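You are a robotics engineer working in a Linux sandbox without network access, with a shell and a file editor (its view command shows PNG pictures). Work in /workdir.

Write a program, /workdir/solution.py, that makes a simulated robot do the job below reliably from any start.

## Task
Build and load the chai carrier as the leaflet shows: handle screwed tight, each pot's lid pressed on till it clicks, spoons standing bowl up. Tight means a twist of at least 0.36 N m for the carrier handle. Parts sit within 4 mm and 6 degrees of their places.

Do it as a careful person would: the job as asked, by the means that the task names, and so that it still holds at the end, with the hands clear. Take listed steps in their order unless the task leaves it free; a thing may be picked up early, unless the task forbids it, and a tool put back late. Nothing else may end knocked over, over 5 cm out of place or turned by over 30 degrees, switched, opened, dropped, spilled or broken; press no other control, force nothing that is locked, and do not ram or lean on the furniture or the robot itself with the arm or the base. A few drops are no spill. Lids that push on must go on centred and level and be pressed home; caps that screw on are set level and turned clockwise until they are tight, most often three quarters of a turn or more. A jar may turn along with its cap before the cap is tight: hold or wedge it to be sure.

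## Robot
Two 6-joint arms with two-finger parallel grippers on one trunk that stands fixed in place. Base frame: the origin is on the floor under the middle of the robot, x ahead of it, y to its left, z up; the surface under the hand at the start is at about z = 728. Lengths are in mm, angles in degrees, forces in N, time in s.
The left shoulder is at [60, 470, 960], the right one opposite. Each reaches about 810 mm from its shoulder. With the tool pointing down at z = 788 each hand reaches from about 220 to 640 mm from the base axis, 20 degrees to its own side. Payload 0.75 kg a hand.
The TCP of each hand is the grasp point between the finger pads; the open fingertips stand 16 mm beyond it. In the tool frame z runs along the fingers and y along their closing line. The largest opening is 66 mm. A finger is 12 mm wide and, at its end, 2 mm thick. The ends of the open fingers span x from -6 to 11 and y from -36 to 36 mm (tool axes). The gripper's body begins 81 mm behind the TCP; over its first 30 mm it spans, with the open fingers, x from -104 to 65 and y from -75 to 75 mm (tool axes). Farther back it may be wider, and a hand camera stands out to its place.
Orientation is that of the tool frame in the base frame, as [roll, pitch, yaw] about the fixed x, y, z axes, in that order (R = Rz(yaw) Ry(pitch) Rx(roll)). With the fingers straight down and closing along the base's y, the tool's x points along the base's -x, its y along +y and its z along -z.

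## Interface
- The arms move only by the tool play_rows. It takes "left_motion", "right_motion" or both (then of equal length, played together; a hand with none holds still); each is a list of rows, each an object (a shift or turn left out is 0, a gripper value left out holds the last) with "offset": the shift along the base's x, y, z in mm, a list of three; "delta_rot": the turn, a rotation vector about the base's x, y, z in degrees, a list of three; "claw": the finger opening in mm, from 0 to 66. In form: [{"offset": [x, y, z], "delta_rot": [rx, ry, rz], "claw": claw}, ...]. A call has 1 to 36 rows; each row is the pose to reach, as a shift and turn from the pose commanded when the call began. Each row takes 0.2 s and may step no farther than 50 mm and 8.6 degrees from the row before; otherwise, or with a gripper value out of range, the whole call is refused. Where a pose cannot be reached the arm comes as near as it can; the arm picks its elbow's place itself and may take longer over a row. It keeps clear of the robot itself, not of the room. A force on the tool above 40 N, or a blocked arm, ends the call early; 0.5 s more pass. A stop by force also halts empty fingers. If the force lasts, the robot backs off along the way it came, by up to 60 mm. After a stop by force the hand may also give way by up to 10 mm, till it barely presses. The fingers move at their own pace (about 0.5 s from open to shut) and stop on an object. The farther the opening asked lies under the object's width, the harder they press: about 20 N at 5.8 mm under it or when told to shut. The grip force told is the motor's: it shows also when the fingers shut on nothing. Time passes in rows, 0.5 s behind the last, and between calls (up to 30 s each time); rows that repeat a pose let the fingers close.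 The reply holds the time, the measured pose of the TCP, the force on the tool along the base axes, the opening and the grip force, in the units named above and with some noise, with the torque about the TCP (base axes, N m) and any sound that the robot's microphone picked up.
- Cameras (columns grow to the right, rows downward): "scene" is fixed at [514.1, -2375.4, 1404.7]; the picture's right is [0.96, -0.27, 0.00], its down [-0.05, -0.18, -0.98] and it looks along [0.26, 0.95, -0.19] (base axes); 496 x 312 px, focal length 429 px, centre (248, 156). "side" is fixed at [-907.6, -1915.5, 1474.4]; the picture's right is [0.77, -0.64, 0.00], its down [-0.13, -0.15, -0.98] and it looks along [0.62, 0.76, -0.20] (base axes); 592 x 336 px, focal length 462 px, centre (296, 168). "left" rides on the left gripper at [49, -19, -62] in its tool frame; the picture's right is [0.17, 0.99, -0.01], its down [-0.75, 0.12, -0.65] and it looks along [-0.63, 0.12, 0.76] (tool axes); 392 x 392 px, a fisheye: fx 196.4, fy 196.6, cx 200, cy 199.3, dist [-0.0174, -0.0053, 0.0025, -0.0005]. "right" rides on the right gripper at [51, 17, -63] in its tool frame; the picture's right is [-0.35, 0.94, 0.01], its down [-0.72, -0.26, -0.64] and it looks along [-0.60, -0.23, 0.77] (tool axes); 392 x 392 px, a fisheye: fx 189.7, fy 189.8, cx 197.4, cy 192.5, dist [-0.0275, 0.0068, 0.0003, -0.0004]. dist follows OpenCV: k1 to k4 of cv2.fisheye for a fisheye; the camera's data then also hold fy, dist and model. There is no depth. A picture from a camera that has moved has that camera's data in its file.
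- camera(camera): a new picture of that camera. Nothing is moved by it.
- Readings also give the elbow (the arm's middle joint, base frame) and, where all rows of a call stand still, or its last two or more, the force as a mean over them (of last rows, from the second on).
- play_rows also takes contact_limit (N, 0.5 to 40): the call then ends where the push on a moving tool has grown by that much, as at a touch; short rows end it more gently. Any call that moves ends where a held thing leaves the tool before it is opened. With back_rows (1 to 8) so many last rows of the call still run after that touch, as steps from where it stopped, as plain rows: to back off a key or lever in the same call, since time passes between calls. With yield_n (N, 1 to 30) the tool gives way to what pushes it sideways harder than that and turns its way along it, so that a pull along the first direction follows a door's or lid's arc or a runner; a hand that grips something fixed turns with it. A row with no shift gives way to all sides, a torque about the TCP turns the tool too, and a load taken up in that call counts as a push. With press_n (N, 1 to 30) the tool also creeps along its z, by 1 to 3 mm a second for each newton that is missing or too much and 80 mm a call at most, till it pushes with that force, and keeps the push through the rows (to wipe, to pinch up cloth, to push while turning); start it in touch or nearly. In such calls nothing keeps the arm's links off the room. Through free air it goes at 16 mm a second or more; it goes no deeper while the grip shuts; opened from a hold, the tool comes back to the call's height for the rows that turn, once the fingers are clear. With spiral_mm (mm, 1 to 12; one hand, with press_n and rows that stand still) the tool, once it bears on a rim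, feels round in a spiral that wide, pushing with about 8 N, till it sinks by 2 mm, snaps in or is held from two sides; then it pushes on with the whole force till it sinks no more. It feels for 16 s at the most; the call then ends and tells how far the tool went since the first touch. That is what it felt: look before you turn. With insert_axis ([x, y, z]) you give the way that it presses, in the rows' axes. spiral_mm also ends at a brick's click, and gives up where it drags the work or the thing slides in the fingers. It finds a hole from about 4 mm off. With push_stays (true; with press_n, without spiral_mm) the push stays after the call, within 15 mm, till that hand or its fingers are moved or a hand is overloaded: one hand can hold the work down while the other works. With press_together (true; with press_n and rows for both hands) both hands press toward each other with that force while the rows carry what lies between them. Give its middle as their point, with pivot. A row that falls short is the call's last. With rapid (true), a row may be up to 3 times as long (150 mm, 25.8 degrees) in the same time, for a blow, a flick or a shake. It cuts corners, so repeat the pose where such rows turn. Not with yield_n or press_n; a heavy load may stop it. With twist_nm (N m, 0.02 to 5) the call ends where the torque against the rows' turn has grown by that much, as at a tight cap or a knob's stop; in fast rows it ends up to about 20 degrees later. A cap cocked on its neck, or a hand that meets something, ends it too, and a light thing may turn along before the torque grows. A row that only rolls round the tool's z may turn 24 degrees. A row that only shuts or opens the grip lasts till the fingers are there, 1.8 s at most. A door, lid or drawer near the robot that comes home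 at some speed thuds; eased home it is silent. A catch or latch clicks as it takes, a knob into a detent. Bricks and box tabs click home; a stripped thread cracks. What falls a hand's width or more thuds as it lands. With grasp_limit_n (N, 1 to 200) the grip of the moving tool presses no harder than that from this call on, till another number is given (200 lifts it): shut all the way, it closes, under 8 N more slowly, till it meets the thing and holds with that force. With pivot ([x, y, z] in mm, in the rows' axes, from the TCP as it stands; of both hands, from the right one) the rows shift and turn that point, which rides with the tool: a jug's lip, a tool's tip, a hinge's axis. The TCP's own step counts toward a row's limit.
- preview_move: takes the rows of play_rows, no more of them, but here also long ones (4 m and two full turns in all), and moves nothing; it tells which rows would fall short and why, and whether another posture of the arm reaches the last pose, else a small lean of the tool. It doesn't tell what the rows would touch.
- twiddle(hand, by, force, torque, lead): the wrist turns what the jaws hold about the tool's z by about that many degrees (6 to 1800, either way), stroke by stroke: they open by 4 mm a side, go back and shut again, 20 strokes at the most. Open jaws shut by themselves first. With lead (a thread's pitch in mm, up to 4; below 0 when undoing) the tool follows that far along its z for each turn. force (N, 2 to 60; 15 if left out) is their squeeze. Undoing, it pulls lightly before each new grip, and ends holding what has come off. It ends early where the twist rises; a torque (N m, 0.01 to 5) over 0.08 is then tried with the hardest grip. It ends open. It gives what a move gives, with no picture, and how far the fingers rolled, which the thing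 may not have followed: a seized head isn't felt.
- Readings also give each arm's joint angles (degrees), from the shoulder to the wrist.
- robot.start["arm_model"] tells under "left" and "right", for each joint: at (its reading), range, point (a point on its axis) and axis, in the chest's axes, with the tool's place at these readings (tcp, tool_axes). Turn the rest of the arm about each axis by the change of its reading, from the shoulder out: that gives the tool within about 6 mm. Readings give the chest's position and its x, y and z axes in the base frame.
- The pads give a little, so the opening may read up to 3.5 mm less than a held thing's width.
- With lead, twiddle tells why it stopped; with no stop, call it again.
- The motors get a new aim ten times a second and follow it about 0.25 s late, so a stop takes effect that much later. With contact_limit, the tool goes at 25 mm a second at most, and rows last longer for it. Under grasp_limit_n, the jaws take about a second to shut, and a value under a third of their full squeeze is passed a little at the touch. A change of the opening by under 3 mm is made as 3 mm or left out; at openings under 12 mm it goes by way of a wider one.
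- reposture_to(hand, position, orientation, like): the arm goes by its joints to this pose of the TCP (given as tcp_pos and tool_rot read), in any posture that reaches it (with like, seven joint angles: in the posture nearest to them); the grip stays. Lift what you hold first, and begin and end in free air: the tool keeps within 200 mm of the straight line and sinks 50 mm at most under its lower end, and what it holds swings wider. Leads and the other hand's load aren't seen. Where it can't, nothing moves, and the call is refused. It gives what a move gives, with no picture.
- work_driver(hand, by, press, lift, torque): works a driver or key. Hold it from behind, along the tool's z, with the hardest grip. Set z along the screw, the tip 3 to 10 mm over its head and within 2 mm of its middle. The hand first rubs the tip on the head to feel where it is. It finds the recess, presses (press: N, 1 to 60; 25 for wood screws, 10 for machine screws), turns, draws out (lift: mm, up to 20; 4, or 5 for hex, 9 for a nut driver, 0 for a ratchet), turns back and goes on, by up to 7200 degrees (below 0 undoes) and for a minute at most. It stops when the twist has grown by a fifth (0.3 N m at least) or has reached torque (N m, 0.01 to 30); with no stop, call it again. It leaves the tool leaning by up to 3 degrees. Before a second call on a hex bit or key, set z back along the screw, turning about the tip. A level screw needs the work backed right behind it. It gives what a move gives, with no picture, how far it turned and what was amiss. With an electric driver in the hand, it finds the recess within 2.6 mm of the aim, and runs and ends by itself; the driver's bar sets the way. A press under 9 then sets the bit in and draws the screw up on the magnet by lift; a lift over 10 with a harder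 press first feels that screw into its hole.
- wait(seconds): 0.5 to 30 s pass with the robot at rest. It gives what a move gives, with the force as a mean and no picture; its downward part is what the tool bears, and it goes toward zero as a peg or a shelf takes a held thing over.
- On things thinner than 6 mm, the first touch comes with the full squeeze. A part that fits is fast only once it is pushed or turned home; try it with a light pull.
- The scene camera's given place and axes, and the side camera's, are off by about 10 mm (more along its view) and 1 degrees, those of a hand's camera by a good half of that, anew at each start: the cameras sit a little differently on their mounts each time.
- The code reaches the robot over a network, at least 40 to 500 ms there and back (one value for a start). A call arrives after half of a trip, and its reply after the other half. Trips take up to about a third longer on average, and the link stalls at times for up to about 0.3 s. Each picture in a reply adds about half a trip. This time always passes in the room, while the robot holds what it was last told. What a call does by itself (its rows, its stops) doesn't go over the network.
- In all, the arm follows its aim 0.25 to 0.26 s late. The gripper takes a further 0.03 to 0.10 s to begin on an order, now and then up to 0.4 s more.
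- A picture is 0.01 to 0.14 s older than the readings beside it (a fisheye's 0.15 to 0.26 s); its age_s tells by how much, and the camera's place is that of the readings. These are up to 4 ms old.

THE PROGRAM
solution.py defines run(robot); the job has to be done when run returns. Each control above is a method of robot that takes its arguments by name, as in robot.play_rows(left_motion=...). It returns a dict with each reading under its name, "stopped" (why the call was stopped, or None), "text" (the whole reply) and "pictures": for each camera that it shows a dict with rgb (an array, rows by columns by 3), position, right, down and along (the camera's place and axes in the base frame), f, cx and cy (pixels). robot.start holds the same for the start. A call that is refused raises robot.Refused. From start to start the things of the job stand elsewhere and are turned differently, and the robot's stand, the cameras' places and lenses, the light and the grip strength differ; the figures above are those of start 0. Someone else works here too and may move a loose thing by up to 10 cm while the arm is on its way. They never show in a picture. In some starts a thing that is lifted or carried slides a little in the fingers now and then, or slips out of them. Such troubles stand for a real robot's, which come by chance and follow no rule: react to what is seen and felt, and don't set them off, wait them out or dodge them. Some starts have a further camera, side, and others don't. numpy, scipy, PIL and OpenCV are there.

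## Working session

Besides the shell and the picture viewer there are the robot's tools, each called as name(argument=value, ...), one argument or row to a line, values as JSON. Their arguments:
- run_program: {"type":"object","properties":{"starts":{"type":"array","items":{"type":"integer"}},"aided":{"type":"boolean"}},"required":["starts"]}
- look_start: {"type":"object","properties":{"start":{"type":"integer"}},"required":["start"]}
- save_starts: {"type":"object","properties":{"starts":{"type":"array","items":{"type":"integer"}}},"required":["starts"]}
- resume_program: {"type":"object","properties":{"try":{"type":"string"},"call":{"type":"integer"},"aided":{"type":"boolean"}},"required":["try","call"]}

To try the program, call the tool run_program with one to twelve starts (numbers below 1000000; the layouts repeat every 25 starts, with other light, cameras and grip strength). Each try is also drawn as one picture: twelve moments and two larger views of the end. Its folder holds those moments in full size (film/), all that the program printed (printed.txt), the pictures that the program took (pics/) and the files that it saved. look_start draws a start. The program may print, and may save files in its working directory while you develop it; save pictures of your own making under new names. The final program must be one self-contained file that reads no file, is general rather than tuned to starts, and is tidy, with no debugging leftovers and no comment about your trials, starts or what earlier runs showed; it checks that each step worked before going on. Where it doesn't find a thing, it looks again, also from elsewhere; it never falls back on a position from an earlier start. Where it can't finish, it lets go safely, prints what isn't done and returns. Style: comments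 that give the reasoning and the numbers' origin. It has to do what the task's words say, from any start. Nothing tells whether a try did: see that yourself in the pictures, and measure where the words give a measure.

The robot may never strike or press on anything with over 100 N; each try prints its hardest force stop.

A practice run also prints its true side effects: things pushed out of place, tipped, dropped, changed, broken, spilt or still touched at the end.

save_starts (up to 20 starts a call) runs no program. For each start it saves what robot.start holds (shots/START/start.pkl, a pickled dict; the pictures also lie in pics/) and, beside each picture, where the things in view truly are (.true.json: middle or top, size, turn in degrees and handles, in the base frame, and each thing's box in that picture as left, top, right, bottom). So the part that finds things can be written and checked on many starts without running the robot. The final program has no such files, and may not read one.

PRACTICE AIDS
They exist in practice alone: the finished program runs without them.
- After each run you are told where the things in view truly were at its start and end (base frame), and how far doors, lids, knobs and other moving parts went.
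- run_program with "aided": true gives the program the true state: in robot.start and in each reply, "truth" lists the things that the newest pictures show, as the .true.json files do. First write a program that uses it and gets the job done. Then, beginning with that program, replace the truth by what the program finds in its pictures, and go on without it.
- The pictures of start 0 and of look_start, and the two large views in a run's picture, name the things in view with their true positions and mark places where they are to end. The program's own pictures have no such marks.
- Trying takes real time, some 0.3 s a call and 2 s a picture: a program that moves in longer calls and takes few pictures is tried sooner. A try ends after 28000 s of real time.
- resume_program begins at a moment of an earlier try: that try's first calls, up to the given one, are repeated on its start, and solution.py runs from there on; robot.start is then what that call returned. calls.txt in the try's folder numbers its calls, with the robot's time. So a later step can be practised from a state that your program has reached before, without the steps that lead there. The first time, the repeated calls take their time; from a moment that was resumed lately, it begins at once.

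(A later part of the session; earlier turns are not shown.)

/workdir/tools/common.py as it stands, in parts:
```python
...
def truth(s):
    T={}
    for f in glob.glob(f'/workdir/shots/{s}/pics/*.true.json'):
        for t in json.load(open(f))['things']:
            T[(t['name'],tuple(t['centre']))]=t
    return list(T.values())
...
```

```bash
cd /workdir && cat src/50_room.py src/60_plan.py src/70_skills.py src/80_job.py
```

```text
# --------------------------------------------------------------------------------------
# What stands where, and ways through it.
# --------------------------------------------------------------------------------------
# The rest of the hand in tool axes, as convex pieces (from the task's figures and from
# pictures of one hand by the other): the fingers' rail, the wrist, the bracket on its back.
HAND_BODY = [box((-30, 25), (-75, 75), (-76, -102)), box((-32, 28), (-30, 30), (-100, -215)),
             box((-104, -30), (-23, 23), (-88, -137))]
CAMERA_BODY = box((-14, 14), (-14, 14), (3, -20))  # in the camera's axes
# The robot's own deck, where rows are cut short: it ends at x = 180 and z = 840.
DECK = np.vstack([rod([x, -600, 820], [x, 600, 820], 21, 15) for x in (160, 125)]
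                 + [spheres(box([100], (-470, 470), [860]), 70)])
# How far a way may rise at its start, and come down at its end.
DETOURS = sorted(zip(*combos(*[(0, 50, 100, 160, 220)] * 2)), key=sum)


def hand_pieces(arm):
    return HAND_BODY + [apply(arm.told_mount, CAMERA_BODY)]


def clearance(poses, pieces, obstacles, floor=-np.inf):
    """Least gap between the convex pieces, at each of the poses, and the spheres or the
    floor. Gaps over 30 mm are not told apart."""
    gap = np.full(len(poses), 30.0)
    for piece in pieces if len(poses) else []:
        corners = apply(poses, piece)
        gap = np.minimum(gap, corners[..., 2].min(1) - floor)
        reach = obstacles[:, 3:] + 30
        near = obstacles[np.all((obstacles[:, :3] + reach > corners.min((0, 1)))
                                & (obstacles[:, :3] - reach < corners.max((0, 1))), 1)]
        apart = cdist(corners.mean(1), near[:, :3]) - near[:, 3] - norm(piece - piece.mean(0)).max()
        i, j = np.nonzero(apart < gap[:, None])
        local = np.einsum("nij,ni->nj", poses[i, :3, :3], near[j, :3] - origin(poses)[i])
        faces = faces_of(piece)
        np.minimum.at(gap, i, (local @ faces[:, :3].T + faces[:, 3]).max(1) - near[j, 3])
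    return gap


class Room:
    """The table and everything on it, as spheres that the hands keep away from."""

    def __init__(self, robot):
        self.arms = [Arm(robot, "left"), Arm(robot, "right")]
        self.table = TABLE_ABOUT
        # Till the table has been surveyed, nothing goes lower than the tallest part stands.
        self.floor = TABLE_ABOUT + 160
        self.centre = None  # the spot of the table where the ring plate lay
        self.things, self.fixtures = [], [DECK]
        self.failed = []  # tool poses at which something went wrong

    def all(self, name):
        return [thing for thing in self.things if thing.name == name]

    def one(self, name):
        if not self.all(name):
            raise Trouble(f"the {name} is nowhere to be seen")
        return self.all(name)[0]

    def resting(self):
        return [thing for thing in self.things if all(thing is not arm.held for arm in self.arms)]

    def other(self, arm):
        return self.arms[arm is self.arms[0]]

    def obstacles(self, ignore=()):
        return np.vstack([t.spheres() for t in self.resting() if t not in ignore] + self.fixtures)

    def body_of(self, arm):
        """An arm's hand, forearm and load, as an obstacle to the other arm."""
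        wrist = apply(arm.pose, -HAND * Z)
        parts = [spheres(apply(arm.pose, np.vstack(finger_pieces(arm.width) + hand_pieces(arm))), 12),
                 rod(apply(arm.pose, -70 * Z), wrist, 35, 25), rod(wrist, arm.reply[arm.side + "_elbow"], 45, 40)]
        if arm.held:
            arm.held.pose = arm.pose @ arm.in_hand
            parts.append(arm.held.spheres())
        return np.vstack(parts)

    def home(self, arm):
        """Out to the arm's own side, high over the table and out of the other's way."""
        return arm.solve(aimed(origin(arm.nominal) + [300, -60 * arm.sign, 50], -12 * arm.sign, 10))[0]

    def raised(self, arm, q, rise):
        """The way straight up from a posture, drawn in toward the shoulder where it must be."""
        pose = arm.true_pose(q)
        for back in (0, 0.3, 0.6, 1.0):
            path = arm.straight(shift(rise * (Z - back * heading(arm.outward(origin(pose))))) @ pose, q)
            if path is not None:
                return path
        return []

    def route(self, arm, goal, ignore=()):
        """Motor angles that lead to a posture without touching anything, or None."""
        pieces = finger_pieces(arm.width) + hand_pieces(arm)
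        if arm.held:
            pieces += [apply(arm.in_hand, piece) for piece in arm.held.shape.pieces]
        obstacles = np.vstack([self.obstacles(ignore), self.body_of(self.other(arm))])
        ends = arm.true_pose(np.array([arm.q, goal]))
        end_gaps = clearance(ends, pieces, obstacles, self.floor)
        for via in ([], [self.home(arm)]):
            for up, down in DETOURS:
                first = [arm.q] + (self.raised(arm, arm.q, up) if up else [])
                last = ([goal] + (self.raised(arm, goal, down) if down else []))[::-1]
                path = first
                for q in via + last[:1]:
                    path = path + self.sweep(arm, path[-1], q)
                path = np.array(path + last[1:])
                poses = arm.true_pose(np.vstack([path, (path[1:] + path[:-1]) / 2]))
                # 22 mm allows for sag and cut corners; near the ends, what they leave will do.
                away = cdist(origin(poses), origin(ends))
                need = np.minimum(22, (end_gaps - 3 + 0.2 * np.maximum(away - 40, 0)).min(1))
                # Away from the ends, stay over the glasses too: one may have been moved.
                aside = cdist(origin(poses)[:, :2], origin(ends)[:, :2]).min(1)
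                floor = np.maximum(self.floor, self.table + 80 * (aside > 70))
                if np.abs(np.diff(path, axis=0)).max() < 31 and not self.spills(arm, poses) \
                        and np.all(clearance(poses, pieces, obstacles, floor) >= need):
                    return path[1:]
        return None

    def spills(self, arm, poses):
        return arm.held and arm.held.kind == "pot" and \
            lean(poses @ arm.in_hand).max() > lean(arm.pose @ arm.in_hand) + 12

    def sweep(self, arm, start, goal):
        """Evenly from one posture to another, with an open pot kept upright if possible."""
        count = int(np.max(np.abs(goal - start) / [3.5, 3.5, 4.5, 7, 6, 7])) + 1
        path = np.linspace(start, goal, count + 1)[1:]
        if arm.held and arm.held.kind == "pot":
            for q in path[:-1]:
                pose = arm.true_pose(q)
                righting = np.degrees(np.cross(axis_of(pose @ arm.in_hand), Z)) @ pose[:3, :3]
                upright, ok = arm.solve(pose @ twist(np.r_[0, 0, 0, righting]))
                if ok:
                    q[:] = upright
        return list(path)

    def travel(self, arm, goal, ignore=()):
        path = self.route(arm, goal, ignore)
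        if path is None:
            raise Trouble(f"no free way for the {arm.side} arm")
        stopped = arm.follow(path)
        if stopped:
            raise Trouble(f"the {arm.side} arm was stopped on its way: {stopped}")
        arm.fix_command()

    def park(self, arm):
        if norm(origin(arm.pose) - origin(arm.true_pose(self.home(arm)))) > 30:
            self.travel(arm, self.home(arm))

    def look_at(self, arm, point, swing=0, tilt=5, away=210):
        """Take a picture of a spot, from about `away` with the least tilt that the arm can
        reach. Gives it in a list, which is empty if there is no way there."""
        if not self.other(arm).held:
            self.park(self.other(arm))
        for more in (0, 50, 100):
            tilts = np.arange(tilt, 62, 4.0)
            q, ok = arm.solve(aimed(point, arm.outward(point) + swing, tilts)
                              @ shift(np.outer(away + more + tilts, [0.08, 0, -1])))
            for goal in q[ok][:4:3]:
                if clearance(arm.true_pose(goal[None]), finger_pieces(arm.width) + hand_pieces(arm),
                             self.obstacles(), self.floor) > 12 and self.route(arm, goal) is not None:
                    self.travel(arm, goal)
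                    return [arm.look()]
        return []


# --------------------------------------------------------------------------------------
# Choosing how to hold a thing, so that one grip serves both to take and to place it.
# --------------------------------------------------------------------------------------
class Grips:
    """Tool poses in a thing's axes, each with its cost, the width between the pads, and
    the opening to come with."""

    def __init__(self, *families):
        rows = []
        for point, azimuths, tilts, beyond, width, opening, cost in families:
            azimuth, tilt, roll = combos(azimuths, tilts, (0, 180))
            # The pads' middle line lies 2.5 mm off the TCP; `beyond` is how far along it.
            poses = aimed(point, azimuth, tilt, roll) @ shift([-2.5, 0, -beyond])
            rows.append((poses, cost + (tilt / 50)**2, 0 * tilt + width, 0 * tilt + opening))
        self.poses, self.costs, self.widths, self.openings = map(np.concatenate, zip(*rows))


TILTS = np.arange(0, 71, 7)
GRIPS = {
    "glass": Grips((72 * Z, [0], TILTS, 0, 56, 66, 0)),
    "pot": Grips((60 * Z, [0], TILTS, 2, 49.5, 66, 0)),
    "lid": Grips((24.5 * Z, [0], TILTS, 6.5, 16, 34, 0)),
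    "sleeve": Grips((26 * Z, [0], TILTS, 3, 22, 40, 0)),
    "spoon": Grips((102 * Z, [0], TILTS, 7, 6, 24, 0)),
    "handle": Grips(*[(z * Z, [90], np.arange(28, 92, 7), 9, 8, 28, cost) for z, cost in ((62, 0), (45, 0.2), (85, 0.4))],
                    (BAR_HEIGHT * Z, [0], TILTS[:4], 4, 18.5, 40, 0)),
    # The plate is held by a web between two holes; the nearer its middle, the less it droops.
    "plate": Grips(([50, 0, -1.5], [0, 180], TILTS[:6], 6, 28, 50, 0),
                   ([0, 40, -1.5], [90, 270], TILTS[:6], 6, 48, 66, 0.2),
                   *[([89, y, -1.5], [90, 270], TILTS[:6], 6, 26, 48, 0.8) for y in (40, -40)]),
    "rest": Grips(*[([x, 0, 10], [0, 180], TILTS[:7], 9, 12, 34, 0) for x in (0, 55)],
                  *[([89, y, 10], [90, 270], TILTS[:7], 9, 12, 34, 0.5) for y in (40, -40)]),
}
# The turns about its own z under which a thing is the same to take, and the same once placed.
ANY_TURN, HALF_TURN = turn(2, np.arange(0, 360, 10)), turn(2, np.array([0, 180]))
ROUND = ("glass", "pot", "lid", "sleeve")
BACK = 48.0  # the hand comes and goes along its fingers from this far off
# How far a thing is lifted to come free, or lowered to go home: the depth of its seat and more.
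STROKE = {"glass": 52, "pot": 52, "lid": 25, "sleeve": 66, "spoon": 52, "handle": 30, "plate": 30, "rest": 30}


def rate(room, arm, thing, places, ignore=()):
    """The cost of every grip (last axis) on a thing at each of several poses; infinite
    where the hand cannot get there, or cannot come and go freely."""
    grips, stroke = GRIPS[thing.kind], STROKE[thing.kind]
    poses = places[:, None] @ grips.poses
    stops = np.array([poses, poses @ shift(-BACK / 2 * Z), poses @ shift(-BACK * Z),
                      shift(stroke / 2 * Z) @ poses, shift(stroke * Z) @ poses])
    q, far = backward(arm.shoulder, stops)
    # Room to the limits, in degrees, or in millimetres of reach, for later corrections.
    spare = np.minimum(np.minimum(q - arm.zeros - JOINT_LOW, JOINT_HIGH + arm.zeros - q).min(-1), WRIST_REACH - far).min(0)
    body = hand_pieces(arm)
    ok = (spare > 3) & (np.abs(q - q[0]).max((0, -1)) < 35) & (clearance(grips.poses, body, thing.shape.spheres) > 3)
    obstacles, gap = room.obstacles([thing, *ignore]), np.zeros(ok.shape)
    gap[ok] = clearance(stops[:, ok].reshape(-1, 4, 4), body, obstacles, room.table).reshape(5, -1).min(0) - 4
    for opening in np.unique(grips.openings):
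        some = (gap > 0) & (grips.openings == opening)
        fingers = clearance(stops[:, some].reshape(-1, 4, 4), finger_pieces(opening), obstacles, room.table)
        gap[some] = np.minimum(gap[some], fingers.reshape(5, -1).min(0))
    cost = 1.5 * np.exp(-np.abs(gap) / 5) + np.exp(-np.abs(spare) / 8) + (q[0, ..., 3] / 110)**2 + (q[0, ..., 5] / 300)**2
    for pose in room.failed:  # what has gone wrong once is tried another way
        cost += np.exp(-norm(origin(poses) - origin(pose)) / 60 - norm(norm(poses[..., :3, :3] - pose[:3, :3])) / 0.6)
    return np.where(gap > 0.5, cost, np.inf)


class Plan:
    """The cheapest way for one of the arms to take a thing from `start` to one of the targets."""

    def __init__(self, room, thing, targets, arms=None, start=None, ignore=()):
        grips, self.cost = GRIPS[thing.kind], np.inf
        starts = (thing.pose if start is None else start) @ (ANY_TURN if thing.kind in ROUND else HALF_TURN)
        for arm in arms or room.arms:
            taking, placing = rate(room, arm, thing, starts), rate(room, arm, thing, targets, ignore)
            total = grips.costs + taking.min(0) + placing.min(0)
            i = total.argmin()
            if total[i] < self.cost:
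                self.cost, self.arm, self.grip = total[i], arm, grips.poses[i]
                self.start, self.target = starts[taking[:, i].argmin()], targets[placing[:, i].argmin()]
                self.width, self.opening = grips.widths[i], grips.openings[i]


# --------------------------------------------------------------------------------------
# Taking and placing.
# --------------------------------------------------------------------------------------
def level(pose, height):
    """The pose set level at a height."""
    return shift([*origin(pose)[:2], height]) @ turn(2, bearing(axis_of(pose, 0)))


def move_carrier(room, pose):
    room.one("base").pose = pose
    for thing in room.things:
        if thing.seat is not None:
            thing.pose = pose @ thing.seat


def locate_carrier(room, views, spot=0 * Z):
    """Measure the carrier anew, by the ring plate once that is on. Whatever calibration has
    left over is taken up so that the given spot of the carrier comes out right."""
    base, plate = room.one("base"), room.one("plate")
    part, seat = (base, np.eye(4)) if plate.seat is None else (plate, plate.seat)
    guess = level(base.pose, room.table)
    fit = Fit(part.shape.outline, guess @ seat, views, (8, 8, 2, 0.4, 0.4, 3), (8, 6, 4, 3, 2, 2),
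              [thing for thing in room.things if thing is not part], guess @ shift(spot))
    pose = fit.pose @ inv(seat) @ shift(spot)
    note('carrier', fit.share, fit.count, untwist(inv(guess @ shift(spot)) @ pose))  #DEV
    if fit.share > 0.5 and fit.count > 50:
        move_carrier(room, level(pose, origin(pose)[2]) @ shift(-spot))
        return True
    return False


def check_hold(room, arm):
    """Look how the thing sits in the fingers. Gives the picture."""
    view, thing = arm.look(), arm.held
    best = None
    for slide, swing in ((0, 0), (6, 0), (0, 8), (0, -8), (13, 0), (4, 18), (4, -18)):
        guess = shift(-slide * Z) @ view.tool @ turn(1, swing) @ arm.in_hand
        fit = Fit(thing.shape.outline, guess, [view], (4, 0.8, 4, 1.5, 5, 1.5), about=view.tool)
        if best is None or fit.share > best.share + 0.03:
            best = fit
    note('hold', thing.name, best.share, best.count, untwist(inv(view.tool) @ best.pose @ inv(arm.in_hand)), arm.width)  #DEV
    if best.share > 0.4:
        arm.in_hand = inv(view.tool) @ best.pose
    thing.pose = view.tool @ arm.in_hand
    record('hold', view.index, thing.name, thing.pose)  #DEV
    return view


def grasp(room, thing, plan):
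    """Go to a thing, look once more, and close the fingers on it."""
    arm = plan.arm
    if not room.other(arm).held:
        room.park(room.other(arm))
    arm.grip(plan.opening)
    grip = inv(thing.pose) @ plan.start @ plan.grip
    room.travel(arm, arm.solve(thing.pose @ grip @ shift(-BACK * Z))[0])
    view = arm.look()
    found = refit(thing, [view], room.resting())
    note('seen', thing.name, found.merit, untwist(shift(-thing.middle) @ found.pose @ inv(thing.pose) @ shift(thing.middle)))  #DEV
    record('seen', view.index, thing.name, found.pose)  #DEV
    if found.merit < 1:
        raise Trouble(f"the {thing.name} is not where it was")
    thing.pose = found.pose
    goal = thing.pose @ grip
    arm.settle(goal @ shift(-36 * Z), within=1.5)
    arm.move(goal, step=8)
    arm.settle(goal, within=1.2, tries=2)
    note('at', untwist(inv(goal) @ arm.pose))  #DEV
    width = arm.grip(0)
    note('width', width, untwist(inv(goal) @ arm.pose))  #DEV
    if not plan.width - 5 < width < plan.width + 4:
        raise Trouble(f"the fingers closed to {width} mm on the {thing.name}")
    arm.held, arm.in_hand = thing, inv(arm.pose) @ goal @ inv(plan.grip)
    arm.in_hand[1, 3] = inv(plan.grip)[1, 3]  # the fingers have centred it


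def pushing(arm, force):
    """The change of the motors' aims that makes the hand push with a force."""
    slope = slopes_of(lambda q: origin(arm.true_pose(q)), arm.q)[1]
    return np.degrees(np.degrees(force @ slope) / 1000 / JOINT_STIFFNESS)


def enter(arm, rim):
    """Lower what is held through the pose at which it meets the rim of its seat. Where it
    lands on the rim, feel round in widening circles with a light push till it sinks."""
    arm.settle(shift(3.5 * Z) @ rim, within=0.6)
    note('over', origin(arm.pose) - origin(rim))  #DEV
    arm.move(shift(-7 * Z) @ rim, step=2.5)
    for radius in (1.0, 1.8, 2.6, 3.5, None):
        off = origin(arm.pose) - origin(rim)
        note('enter', radius, off, *feel(arm))  #DEV
        if off[2] < -3.8 or radius is None:
            return off[2] < -3.8
        spots = np.vstack([radius * heading(np.arange(0, 361, 40) + 100 * radius), 0 * Z])
        arm.follow(arm.solve(shift(spots) @ rim)[0], effort=pushing(arm, -3.5 * Z))


# How far above its seat a part meets the rim of the hole, the stud, or the pot.
ENTRY = {"glass": PLATE_SEAT - TRAY_FLOOR, "pot": PLATE_SEAT - TRAY_FLOOR, "spoon": PLATE_SEAT - 6,
         "sleeve": STUD_TOP - TRAY_FLOOR, "plate": STUD_TOP - PLATE_SEAT + 3, "handle": STUD_TOP - PLATE_SEAT, "lid": 8}


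def hover(room, arm, seat):
    """Bring what is held over its seat, and look at both. Gives the hand's pose for the seat."""
    base, entry = room.one("base"), ENTRY[arm.held.kind]
    room.travel(arm, arm.solve(shift((entry + 14) * Z) @ base.pose @ seat @ inv(arm.in_hand))[0])
    view = check_hold(room, arm)
    locate_carrier(room, [view], origin(seat) + entry * Z)
    record('carrier', view.index, 'base' if room.one('plate').seat is None else 'plate', base.pose if room.one('plate').seat is None else room.one('plate').pose)  #DEV
    return base.pose @ seat @ inv(arm.in_hand)


def release(arm, wider=12):
    arm.held.pose = arm.pose @ arm.in_hand
    arm.held = None
    arm.grip(arm.width + wider)
    arm.move(arm.pose @ shift(-BACK * Z), step=10)


# --------------------------------------------------------------------------------------
# The job.
# --------------------------------------------------------------------------------------
CARRIER_BODY = box((-165, 165), (-77, 77), (0, PLATE_SEAT))


def tow_way(room, goal):
    """Poses by which the carrier slides to about the goal, keeping as far as it can from
    what stands beside its way, and the least gap. Found stage by stage on a lattice."""
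    base = room.one("base")
    stages = int(norm(origin(goal) - origin(base.pose)) / 8) + 2
    line = np.array([between(base.pose, goal, part) for part in np.linspace(0, 1, stages)])
    side, yaw = combos(np.arange(-60, 61, 4), np.arange(-22.5, 23, 1.5))
    poses = line[:, None] @ shift(np.outer(side, X)) @ turn(2, yaw)
    others = room.obstacles([thing for thing in room.things if thing is base or thing.seat is not None
                             or thing.kind == "rest"])
    gaps = np.array([clearance(row, [CARRIER_BODY], others) for row in poses])
    costs = np.exp(-gaps / 4) + 0.01 * ((side / 30)**2 + (yaw / 10)**2)
    # In the end one hand has to stand upright over the stud: 560 mm from its shoulder at most.
    far = np.min([norm((origin(poses[-1]) - origin(arm.shoulder))[:, :2]) for arm in room.arms], 0)
    costs[-1] = 4 * costs[-1] + 0.1 * np.maximum(far - 555, 0)
    steps = cdist(*[np.c_[side / 4, yaw / 1.5]] * 2)
    steps = np.where(steps < 1.5, 0.004 * steps, np.inf)
    total, came = np.where((side == 0) & (yaw == 0), 0, np.inf), []
    for cost in costs[1:]:
        came.append((total + steps).argmin(1))
        total = (total + steps).min(1) + cost
    way = [total.argmin()]
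    for before in came[::-1]:
        way.insert(0, before[way[0]])
    return poses[np.arange(stages), way], gaps[np.arange(stages), way].min()
```

```bash
cd /workdir && cat src/dev.py exp/h.py exp/e5.py exp/e6.py exp/e7.py build.sh p.sh; cat tools/off.py tools/ov.py tools/ed.py tools/par.sh tools/t18.py; ls runs tools
```

```text
# ---------------- development only ----------------
import pickle, time, traceback, sys, io
np.set_printoptions(precision=1, suppress=True, linewidth=220)
DEV = {'views': [], 'calls': 0, 'log': [], 'truth': {}, 'clock': 0, 'rec': []}
def _fmt(a): return round(float(a), 2) if isinstance(a, (float, np.floating)) else a
def note(*a): print(f"[{DEV['calls']}/{len(DEV['views'])}]", *map(_fmt, a))
def record(tag, *a): DEV['rec'].append((tag, DEV['calls'], len(DEV['views']), a))
class Spy:
    def __init__(s, robot): s._r = robot; s.start = robot.start; s.Refused = robot.Refused
    def __getattr__(s, name):
        f = getattr(s._r, name)
        def call(**kw):
            r = f(**kw); DEV['calls'] += 1
            if 'truth' in r: DEV['truth'] = r['truth']
            DEV['clock'] = r.get('clock', DEV['clock'])
            DEV['log'].append((DEV['calls'], name, kw, {k: v for k, v in r.items() if k not in ('pictures',)}))
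            extra = {k: v for k, v in r.items() if not k.startswith(('left_', 'right_', 'chest', 'head', 'left joints', 'right joints')) and k not in ('text', 'truth', 'pictures', 'clock', 'taken') and v}
            if extra: note('   robot says', extra)
            return r
        return call
_look = Arm.look
def _devlook(self):
    v = _look(self); v.index = len(DEV['views']); v.truth = DEV['truth']; v.call = DEV['calls']; DEV['views'].append(v); return v
Arm.look = _devlook
_follow = Arm.follow
def _devfollow(self, path, **o):
    q0 = self.q.copy(); r = _follow(self, path, **o)
    record('follow', self.side, q0, np.array(path), self.q.copy(), self.aim(), self.sense.copy(), self.command_known, r, getattr(self.held, 'name', None)); return r
Arm.follow = _devfollow
def feel(a): return np.r_[a.reply[a.side + '_wrist_force']], 100 * np.r_[a.reply[a.side + '_torque']], a.width, a.reply[a.side + '_grip_force']
View.__getstate__ = lambda s: {k: v for k, v in s.__dict__.items() if k != 'tone'}
class _P(pickle.Pickler):
    def persistent_id(s, o):
        if isinstance(o, Spy): return 'ROBOT'
        if isinstance(o, type) and globals().get(o.__name__) is o and o.__module__ == Arm.__module__: return o.__name__
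def dump(name, obj):
    with open(name, 'wb') as f: _P(f).dump(obj)
def load(name, robot=None):
    class U(pickle.Unpickler):
        def persistent_load(s, pid): return robot if pid == 'ROBOT' else globals()[pid]
    return U(open(name, 'rb')).load()
def checkpoint(tag, obj):
    dump(f'ck_{tag}.pkl', (DEV['calls'], obj)); note('CHECKPOINT', tag, 'call', DEV['calls'], 'clock', DEV['clock'])
def restore(path, robot):
    DEV['calls'], obj = load(path, robot); return obj
def true(name): return [t for t in DEV['truth'] if name in t['name']]
def tsay(name): return [(t['centre'], t['yaw'], t['tilt']) for t in true(name)]
def run(robot):
    t0 = time.time(); DEV['truth'] = robot.start.get('truth', {})
    try: experiment(Spy(robot))
    except Exception: print(traceback.format_exc())
    finally:
        dump('views.pkl', DEV['views']); dump('log.pkl', DEV['log']); dump('rec.pkl', DEV['rec'])
        print('real', round(time.time() - t0), 'cpu', round(time.process_time())); print(' ' * 3000)
def begin(robot,ck=None):
    if ck: room,G=restore(ck,robot)
    else:
        room=Room(robot)
        plate,views=calibrate(room)
        t=true('plate')[0];G=plate@inv(shift([*t['centre'][:2],t['foot_top_z'][1]])@turn(2,wrap(t['yaw']+90,180)-90))
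        room.things.append(Thing('plate',plate))
        views=survey(room);map_clutter(room,views);note('missing',take_stock(room,views),len(views));room.floor=room.table
        checkpoint('stock',(room,G))
    DEV['G']=G
    return room
def rel(name):
    "true pose relative to the base"
    b=true('base')
    if not b: return tsay(name)
    b=b[0];B=shift([*b['centre'][:2],b['foot_top_z'][0]])@turn(2,wrap(b['yaw']+90,180)-90)
    return [(apply(inv(B),t['centre']),t['foot_top_z'][0]-b['foot_top_z'][0],t['yaw'],t['tilt']) for t in true(name)]
def fit_in(room,t,seat,turns=ANY_TURN,let=True):
    base=room.one('base');p=Plan(room,t,base.pose@shift(seat)@turns);a=p.arm
    note('PLAN',t.name,a.side,p.cost,180-lean(p.start@p.grip),180-lean(p.target@p.grip),origin(p.grip))
    seat=inv(base.pose)@p.target
    grasp(room,t,p);a.move(shift(STROKE[t.kind]*Z)@a.pose,step=10);check_hold(room,a)
    goal=hover(room,a,seat)
    ok=enter(a,shift(ENTRY[t.kind]*Z)@goal)
    if ok: a.move(shift(-2*Z)@goal,step=6)
    a.look();note('down',ok,origin(a.pose)-origin(goal),rel(t.kind))
    if let:
        release(a);t.seat=seat;a.look();note('let',rel(t.kind));move_carrier(room,base.pose)
    return a,goal,seat
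def swap(room):
    base,plate=room.one('base'),room.one('plate')
    near=min(room.arms,key=lambda a:norm(origin(a.shoulder)-base.middle));far=room.other(near)
    views=room.look_at(near,room.centre)+room.look_at(far,room.centre)
    rest=search('rest',views,level_grid((-150,150),(-200,200),CELL)+room.centre*[1,1,0],room.table,room.resting(),yaws=CROSSWISE)[0]
    for v in views: record('seen',v.index,'rest',rest.pose)
    note('rest',rest.merit,untwist(rest.pose));room.things.append(rest)
    room.rest_home,room.base_home=rest.pose,level(base.pose,room.table)
    way,gap=tow_way(room,level(rest.pose,origin(base.pose)[2]));note('tow gap',gap,untwist(inv(rest.pose)@way[-1]))
    p=Plan(room,rest,(room.base_home@shift(box((-60,-30,0,30,60),[0],[0]))[:,None]@HALF_TURN).reshape(-1,4,4),[far],ignore=[base,plate,room.one("sleeve")]);note(p.cost,origin(p.grip),lean(p.grip))
    grasp(room,rest,p);far.move(shift(30*Z)@far.pose,step=10);check_hold(room,far);room.park(far)
    p2=Plan(room,plate,way[-1]@plate.seat@HALF_TURN,[near]);note(p2.cost,origin(p2.grip),lean(p2.grip))
    grasp(room,plate,p2);near.held=None;move_carrier(room,plate.pose@inv(plate.seat))
    q,ok=near.solve(way@inv(way[0])@near.pose);note(ok.all());near.follow(q[1:]);note('towed',untwist(inv(near.true_pose(q[-1]))@near.pose))
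    near.held=plate;release(near);move_carrier(room,plate.pose@inv(plate.seat));locate_carrier(room,[near.look()]);note(rel('plate'),tsay('base'))
    room.park(near)
    goal=p.target@inv(far.in_hand);room.travel(far,far.solve(shift(30*Z)@goal)[0]);check_hold(room,far);goal=p.target@inv(far.in_hand);far.move(shift(-1*Z)@goal,step=6);release(far);room.park(far)
def experiment(robot):
    room=begin(robot)
    fit_in(room,room.one('sleeve'),4*Z)
    checkpoint('sleeve',(room,DEV['G']))
    fit_in(room,room.one('plate'),41*Z,HALF_TURN)
    checkpoint('plate',(room,DEV['G']))
import re
def experiment(robot):
    room=Room(robot);L,R=room.arms;R.fix_command();L.fix_command();room.travel(L,room.home(L))
    def ok(poses):
        rows=[{"offset": (origin(p)-origin(R.command)).tolist(),"delta_rot": untwist(p@inv(R.command))[3:].tolist()} for p in poses]
        r=robot._r.preview_move(right_motion=rows);return r['text']
    first=True
    for y in (-250,-450,-60):
      for az,tilt,roll in ((0,0,0),(90,0,0),(150,0,0),(90,35,0),(0,35,0),(45,20,0),(0,60,0)):
        out=[]
        for z in (740,770,800,840,900):
            xs=np.arange(400,95,-10.)
            t=ok([aimed([400,y,950],az,tilt,roll)]+[aimed([x,y,z],az,tilt,roll) for x in xs])
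            if first: print(t[:600]);first=False
            m=re.search(r'rows? (\d+)[^:(]*: ([^;]*)',t)
            out.append((z,int(410-10*(int(m[1])-1)),m[2][-14:]) if m else None)
        print(y,az,tilt,out)
def experiment(robot):
    room=begin(robot,'/workdir/runs/014_start1/ck_plate.pkl');room.fixtures.append(DECK)
    swap(room)
    checkpoint('swap',(room,DEV['G']))
    a,goal,seat=fit_in(room,room.one('handle'),41*Z,let=False)
    o=room.other(a);room.look_at(o,origin(room.one('plate').pose)+30*Z,tilt=55,away=120)
    checkpoint('handle',(room,DEV['G']))
#!/bin/bash
# build.sh exp/file.py -> dev build ; build.sh -> final build
cd /workdir
if [ -n "$1" ]; then cat src/[0-9]*.py src/dev.py "$@" > solution.py; else cat src/[0-9]*.py | grep -v '#DEV' > solution.py; fi
python3 -c "exec(open('solution.py').read())"
#!/bin/bash
cat /workdir/runs/$1*/printed.txt | cut -c1-${2:-220} | grep -v -e '^ *$' -e '[~^]\{3\}' | tr -s ' '
import glob,sys,types,time
from common import *
np.set_printoptions(precision=2,suppress=True,linewidth=220)
for f in sorted(glob.glob('/workdir/src/[0-9]*.py')): exec(compile(open(f).read(),f,'exec'))
class FakeRobot:
    def __init__(s,d): s.start=d
def over(view,outs=(),k=3,crop=None,mask=False,gamma=1):
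    im=np.uint8((np.asarray(view.rgb)/255.)**gamma*255)
    if mask is not False:
        m=view.clear if mask is True else mask
        im=im.copy();im[(cv2.dilate(m,np.ones((3,3)))-m)>0]=(0,0,255)
    im=cv2.resize(im,None,fx=k,fy=k,interpolation=cv2.INTER_CUBIC)
    for o,col in zip(outs,[(0,255,0),(255,0,255),(0,255,255),(255,255,0)]*20):
        for u in view.project(np.asarray(o)[:,:3]): cv2.circle(im,tuple(np.int32(((u+.5)*k-.5)*8)),8,col,-1,cv2.LINE_AA,3)
    if crop is not None:
        c=np.int32(view.project(np.asarray(crop[0],float))*k);h=int(crop[1]*k);im=np.pad(im,((h,h),(h,h),(0,0)));c=np.clip(c,0,392*k).astype(int);im=im[c[1]:c[1]+2*h,c[0]:c[0]+2*h]
    return im[::-1,::-1]
exec(compile(open('/workdir/src/dev.py').read(),'/workdir/src/dev.py','exec'))
np.set_printoptions(precision=2,suppress=True,linewidth=220)
def rd(run,name): return load(glob.glob(f'/workdir/runs/{run}')[0]+f'/{name}.pkl')
def pin(view,at,half,n=400,outs=(),gamma=1,up=Z):
    "virtual pinhole picture looking at a point, +-half mm wide there"
    at=np.asarray(at,float);d=unit(at-view.eye);r=unit(np.cross(d,up));dn=np.cross(d,r)
    u,v=np.meshgrid(*[np.linspace(-half,half,n)]*2)
    px=view.project(at+u[...,None]*r+v[...,None]*dn)
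    im=cv2.remap(view.rgb,np.float32(px),None,cv2.INTER_CUBIC);im=np.uint8((im/255.)**gamma*255)
    for o,col in zip(outs,[(0,255,0),(255,0,255),(0,255,255),(255,255,0)]*20):
        P=np.asarray(o)[:,:3]-view.eye;P=P/(P@d)[:,None]*norm(at-view.eye)
        for a,b in zip(P@r,P@dn): cv2.circle(im,(int((a/half+1)/2*(n-1)*8),int((b/half+1)/2*(n-1)*8)),8,col,-1,cv2.LINE_AA,3)
    return im
def wire(piece,n=8):
    h=ConvexHull(piece);E=set()
    for s,nb,eq in zip(h.simplices,h.neighbors,h.equations):
        for k in range(3):
            if eq[:3]@h.equations[nb[k]][:3]<.999: E.add(tuple(sorted(np.delete(s,k))))
    return np.vstack([np.linspace(piece[a],piece[b],n) for a,b in E])
def surveys(pat='0[01][923]_start*'):
    return sorted([d.split('/')[-2] for d in glob.glob(f'/workdir/runs/{pat}/ck_sur.pkl')],key=lambda d:int(d.split('start')[1]))
def sur(d):
    V=rd(d,'views');_,(room,plate,G)=rd(d,'ck_sur');DEV['truth']=V[-1].truth;return V,room,plate,G
from off import *
# ov.py RUN idx : overlays of recorded fits
V=rd(sys.argv[1],'views');R=rd(sys.argv[1],'rec');idx=eval('np.r_['+sys.argv[2]+']');n=int(sys.argv[3]) if len(sys.argv)>3 else 4
ims=[]
for i in idx:
    if i>=len(V): continue
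    v=V[i];outs=[placed(a[2],SHAPES[a[1].split()[-1]].outline(apply(inv(a[2]),v.eye))) for tag,_,_,a in R if tag in('hold','seen','carrier') and a[0]==v.index]
    ims.append(cv2.putText(over(v,outs,k=4/n,gamma=.8).copy(),str(v.index),(5,20),0,.6,(255,255,0),2))
save('a',grid(ims,min(n,len(ims))))
def sub(f,*pairs):
    f='/workdir/'+(f if '/' in f else 'src/'+f);s=open(f).read()
    for a,b in zip(pairs[::2],pairs[1::2]):
        if isinstance(a,tuple):
            assert s.count(a[0])==1,(f,a[0],s.count(a[0]));i=s.index(a[0]);j=s.index(a[1],i+1) if a[1] else len(s);s=s[:i]+b+s[j:]
        else:
            assert s.count(a)==1,(f,a,s.count(a));s=s.replace(a,b)
    open(f,'w').write(s)
#!/bin/bash
export OMP_NUM_THREADS=1 OPENBLAS_NUM_THREADS=1
(python3 "$1" 0 "${@:2}" > /tmp/a.txt 2>/tmp/ea.txt & python3 "$1" 1 "${@:2}" > /tmp/b.txt 2>/tmp/eb.txt; wait); cat /tmp/a.txt /tmp/b.txt | sed 's/np.float..//g' | sort -s -n -k1,1; cat /tmp/ea.txt /tmp/eb.txt | grep -v '[~^]\{3\}' | tail -7
from off import *
def show(p): return '--' if p.cost==np.inf else f"{p.arm.side[0]}{180-lean(p.target@p.grip):.0f}:{p.cost:.1f}"
for d in surveys()[int(sys.argv[1])::2]:
    room=rd(d,'room');room.failed=[];room.floor=room.table;out=[];t0=time.time()
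    base,plate=room.one('base'),room.one('plate');P0=plate.pose;B0=base.pose
    rest=Thing('rest',shift(-19*Z)@P0)
    def do(t,seat,turns=ANY_TURN):
        p=Plan(room,t,base.pose@shift(seat)@turns);t.pose=base.pose@shift(seat);t.seat=shift(seat);out.append(t.kind[:2]+' '+show(p))
    do(room.one('sleeve'),4*Z);do(plate,41*Z,HALF_TURN)
    room.things.append(rest);base.pose=rest.pose;rest.pose=B0
    for t in room.things:
        if t.seat is not None: t.pose=base.pose@t.seat
    do(room.one('handle'),41*Z);room.one('handle').pose=room.one('handle').pose@turn(2,np.random.rand()*180)
    gl=sorted(room.all('glass'),key=lambda t:t.middle[1]);
    for t,h in zip(gl,[(50,40),(50,-40),(-50,40),(-50,-40),(-128,40),(-128,-40)]): do(t,[*h,4])
    for n,y in(('white',40),('green',-40)): do(room.one(n+' pot'),[128,y,4])
    for n,y in(('white',40),('green',-40)): do(room.one(n+' lid'),[128,y,66])
    for t,y in zip(room.all('spoon'),(58,-58)): do(t,[0,y,6])
    print(d.split('start')[1],round(time.time()-t0),*out)
runs:
003_start1
004_start0
005_start0
005_start25
005_start50
006_start0
007_start0
008_start0
009_start0
009_start23
009_start5
010_start0
011_start0
012_start1
012_start10
012_start11
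012_start12
012_start13
012_start2
012_start3
012_start4
012_start6
012_start7
012_start8
012_start9
013_start14
013_start15
013_start16
013_start17
013_start18
013_start19
013_start20
013_start21
013_start22
013_start24
014_start1
014_start15
015_start15
016_start1
017_start1

tools:
an1.py
an2.py
an3.py
an3b.py
an3c.py
an4.py
an5.py
an6.py
cam0.py
common.py
dims.py
e.py
ed.py
exp_head.py
kin0.py
off.py
ov.py
par.sh
sheet.py
t1.py
t10.py
t11.py
t12.py
t13.py
t14.py
t15.py
t16.py
t17.py
t18.py
t2.py
t3.py
t4.py
t5.py
t6.py
t7.py
t8.py
t9.py
```

```bash
cd /workdir && ls runs/017_start1 runs/017_start1/film runs/017_start1/pics; ./p.sh 017; cat tools/common.py tools/sheet.py tools/t14.py
```

```text
runs/017_start1:
calls.txt
ck_swap.pkl
film
film.png
log.pkl
pics
printed.txt
rec.pkl
solution.py
views.pkl

runs/017_start1/film:
00_211s.png
01_211s.png
02_224s.png
03_224s.png
04_237s.png
05_237s.png
06_252s.png
07_252s.png
08_266s.png
09_266s.png
10_276s.png
11_276s.png

runs/017_start1/pics:
154_right.json
154_right.png
156_right.json
156_right.png
159_left.json
159_left.png
163_left.json
163_left.png
168_left.json
168_left.png
174_right.json
174_right.png
183_right.json
183_right.png
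188_left.json
188_left.png
[133/2] rest 2.05 [375.6 -42.3 728. -0. -0.1 -89. ]
[133/2] tow gap 18.24 [-8. 0. 0.3 -0. 0.1 -0. ]
[133/2] 3.0 [89. 38.6 19.2] 173.0
[136/3] seen rest 1.87 [ 2. 1.2 0.2 -0. -0. -0. ]
[138/3] at [-1. 0.4 -1.1 -0.1 -0.1 -0.3]
[139/3] width 10.8 [-1.3 0.1 -1. 0. 0. -0.2]
[141/4] hold rest 0.82 82 [-0.3 0. 0.3 -0.2 -1. 0. ] 10.8
[142/4] 1.15 [-0. 39.8 5. ] 159.0
[146/5] seen plate 1.94 [-0.9 0.3 0.2 0. 0.1 -0.2]
[148/5] at [ 0.1 -0. -0.1 -0.1 -0. -0.1]
[149/5] width 47.0 [-0.5 0.2 -0.3 -0.2 -0.1 -0.1]
[149/5] True
[151/5] towed [-3. -0.6 1.1 0.1 -0.4 0.2]
[154/6] carrier 0.98 245 [ 0.2 -0.6 1.7 -0.2 0.2 0.1]
[154/6] [(array([-0., 0., 40.]), 39.0, 91.0, 0), (array([-350. , 5.1, 272. ]), 261.0, -101.0, 3)] [([380.0, -30.0, 757.0], -89.0, 0)]
[158/7] hold rest 0.75 85 [-0.2 0.3 1.4 -0.4 -1. -0.4] 10.8
[163/7] CHECKPOINT swap call 163 clock 276.5
Traceback (most recent call last):
 File "solution.py", line 1539, in run
 try: experiment(Spy(robot))
 File "solution.py", line 1594, in experiment
 a,goal,seat=fit_in(room,room.one('handle'),41*Z,let=False)
 File "solution.py", line 1562, in fit_in
 base=room.one('base');p=Plan(room,t,base.pose@shift(seat)@turns);a=p.arm
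AttributeError: 'Plan' object has no attribute 'arm'
real 66 cpu 3
import json,glob,pickle,numpy as np,cv2
def truth(s):
    T={}
    for f in glob.glob(f'/workdir/shots/{s}/pics/*.true.json'):
        for t in json.load(open(f))['things']:
            T[(t['name'],tuple(t['centre']))]=t
    return list(T.values())
def start(s): return pickle.load(open(f'/workdir/shots/{s}/start.pkl','rb'))
def save(n,rgb,k=1):
    if k!=1: rgb=cv2.resize(rgb,None,fx=k,fy=k,interpolation=cv2.INTER_CUBIC)
    cv2.imwrite('/workdir/view/'+n+'.png',rgb[...,::-1] if rgb.ndim==3 else rgb)
def grid(ims,n):
    ims=list(ims)
    h=max(i.shape[0] for i in ims);w=max(i.shape[1] for i in ims)
    ims=[np.pad(i if i.ndim==3 else np.dstack([i]*3),((0,h-i.shape[0]),(0,w-i.shape[1]),(0,0))) for i in ims]
    while len(ims)%n: ims.append(ims[0]*0)
    return np.vstack([np.hstack(ims[i:i+n]) for i in range(0,len(ims),n)])
from off import *
V=rd(sys.argv[1],'views');idx=eval('np.r_['+sys.argv[2]+']')
save('a',grid([cv2.putText(over(V[i],k=1,gamma=.8).copy(),str(i),(5,20),0,.6,(255,255,0),2) for i in idx if i<len(V)],4))
from off import *
def stock(d):
    V,room,plate,G=sur(d)
    for a in room.arms:
        own=[v for v in V[:20] if v.arm.side==a.side];a.grey=own[0].arm.grey=np.mean([v.tone for v in own],0)[own[0].clear>0].mean(0)
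    room.centre=origin(plate)-PLATE_REST*Z;room.things=[Thing('plate',plate)]
    map_clutter(room,V[20:]);return room,take_stock(room,V[20:]),G
if __name__=='__main__':
  for d in surveys()[int(sys.argv[1])::2]:
    t0=time.time();DEV['rec']=[];room,miss,G=stock(d);s=int(d.split('start')[1]);out=''
    for t in truth(s):
        w=t['name'].split();n=(w[0]+' ' if w[0] in('white','green') else '')+w[-1]
        e=min([norm((x.middle-apply(G,t['centre']))[:2]) for x in room.all(n)]+[999])
        if e>6.5: out+=f' {n}:{e:.0f}'
    for _,_,_,(n,tr) in DEV['rec']:
        k=STOCK[n];tr=[x for x in tr if x[1] in room.things or min(norm(x[1].middle-y.middle) for y in room.things if y.name==n or y.name=='plate')>15]
        if len(tr)>k and tr[k][0]>.8*tr[k-1][0] or tr[k-1][1].merit<1.12: out+=f' ({n} {tr[k-1][0]:.2f}/{tr[k][0]:.2f} m{tr[k-1][1].merit:.2f})'
    print(s,round(time.time()-t0),miss,out,[round(x.merit,2) for x in room.all('spoon')])
    dump(f'/workdir/runs/{d}/room.pkl',room)
```

View /workdir/runs/017_start1/film.png

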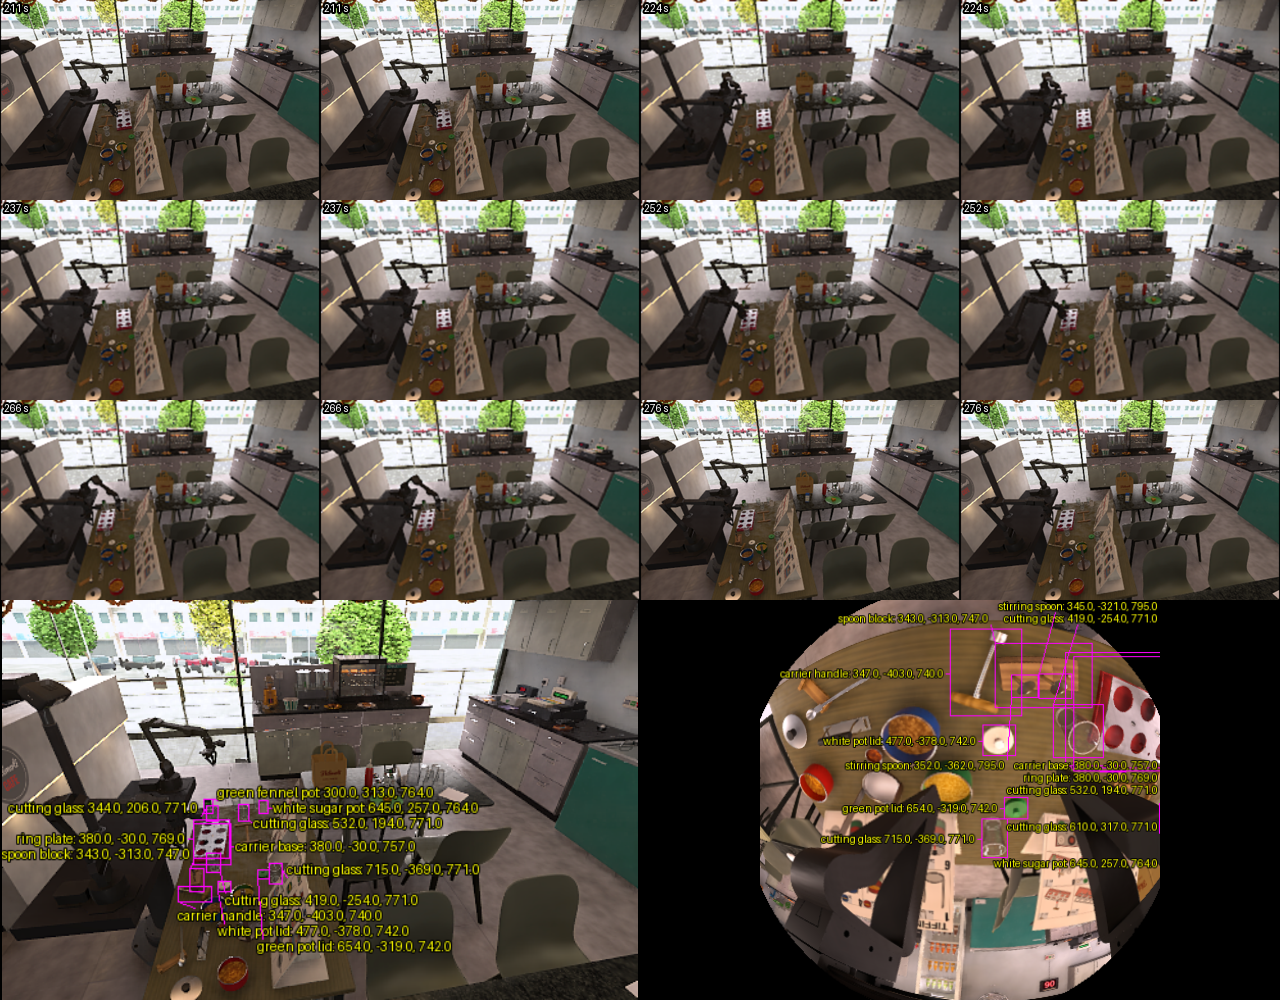

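```bash
cd /workdir/tools && python3 ov.py '017*' 0:8 4; python3 -c "
from common import *
for t in truth(1): print(t)
"
```

```text
{'name': 'carrier base', 'centre': [566.0, -40.0, 757.0], 'size': [330.0, 154.0, 56.0], 'yaw': -84.0, 'tilt': 0, 'foot_top_z': [729.0, 785.0], 'box': [26, 111, 160, 233]}
{'name': 'spacer sleeve', 'centre': [516.0, -291.0, 746.0], 'size': [22.0, 22.0, 34.0], 'yaw': -34.0, 'tilt': 0, 'foot_top_z': [729.0, 763.0], 'box': [5, 123, 22, 138]}
{'name': 'ring plate', 'centre': [379.0, -43.0, 746.0], 'size': [324.0, 148.0, 3.0], 'yaw': 92.0, 'tilt': 0, 'foot_top_z': [745.0, 748.0], 'box': [10, 14, 195, 171]}
{'name': 'cutting glass', 'centre': [344.0, 206.0, 771.0], 'size': [58.0, 55.0, 85.0], 'yaw': -131.0, 'tilt': 0, 'foot_top_z': [729.0, 814.0], 'box': [220, 98, 274, 151]}
{'name': 'cutting glass', 'centre': [715.0, -369.0, 771.0], 'size': [58.0, 55.0, 85.0], 'yaw': -26.0, 'tilt': 0, 'foot_top_z': [729.0, 814.0], 'box': [-4, 175, 13, 188]}
{'name': 'cutting glass', 'centre': [532.0, 194.0, 771.0], 'size': [58.0, 55.0, 85.0], 'yaw': 2.0, 'tilt': 0, 'foot_top_z': [729.0, 814.0], 'box': [160, 198, 199, 250]}
{'name': 'cutting glass', 'centre': [480.0, 296.0, 771.0], 'size': [58.0, 55.0, 85.0], 'yaw': -136.0, 'tilt': 0, 'foot_top_z': [729.0, 814.0], 'box': [234, 196, 271, 250]}
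{'name': 'cutting glass', 'centre': [419.0, -254.0, 771.0], 'size': [58.0, 55.0, 85.0], 'yaw': -137.0, 'tilt': 0, 'foot_top_z': [729.0, 814.0], 'box': [-12, 61, 45, 122]}
{'name': 'cutting glass', 'centre': [610.0, 317.0, 771.0], 'size': [58.0, 55.0, 85.0], 'yaw': 9.0, 'tilt': 0, 'foot_top_z': [729.0, 814.0], 'box': [210, 246, 243, 292]}
{'name': 'white sugar pot', 'centre': [645.0, 257.0, 764.0], 'size': [50.0, 50.0, 70.0], 'yaw': -180.0, 'tilt': 0, 'foot_top_z': [729.0, 799.0], 'box': [180, 248, 206, 284]}
{'name': 'green fennel pot', 'centre': [300.0, 313.0, 764.0], 'size': [50.0, 50.0, 70.0], 'yaw': -36.0, 'tilt': 0, 'foot_top_z': [729.0, 799.0], 'box': [289, 109, 341, 155]}
{'name': 'stirring spoon', 'centre': [345.0, -321.0, 795.0], 'size': [24.0, 8.0, 120.0], 'yaw': -37.0, 'tilt': 0, 'foot_top_z': [735.0, 855.0]}
{'name': 'stirring spoon', 'centre': [352.0, -362.0, 795.0], 'size': [24.0, 8.0, 120.0], 'yaw': -47.0, 'tilt': 2, 'foot_top_z': [734.0, 855.0]}
{'name': 'carrier handle', 'centre': [347.0, -403.0, 740.0], 'size': [80.0, 26.0, 142.0], 'yaw': 73.0, 'tilt': 91, 'foot_top_z': [726.0, 755.0], 'box': [-4, 77, 8, 94]}
{'name': 'white pot lid', 'centre': [477.0, -378.0, 742.0], 'size': [56.0, 56.0, 27.0], 'yaw': -88.0, 'tilt': 0, 'foot_top_z': [729.0, 756.0], 'box': [-8, 93, 14, 126]}
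{'name': 'green pot lid', 'centre': [654.0, -319.0, 742.0], 'size': [56.0, 56.0, 27.0], 'yaw': 172.0, 'tilt': 0, 'foot_top_z': [729.0, 756.0], 'box': [7, 160, 21, 182]}
```

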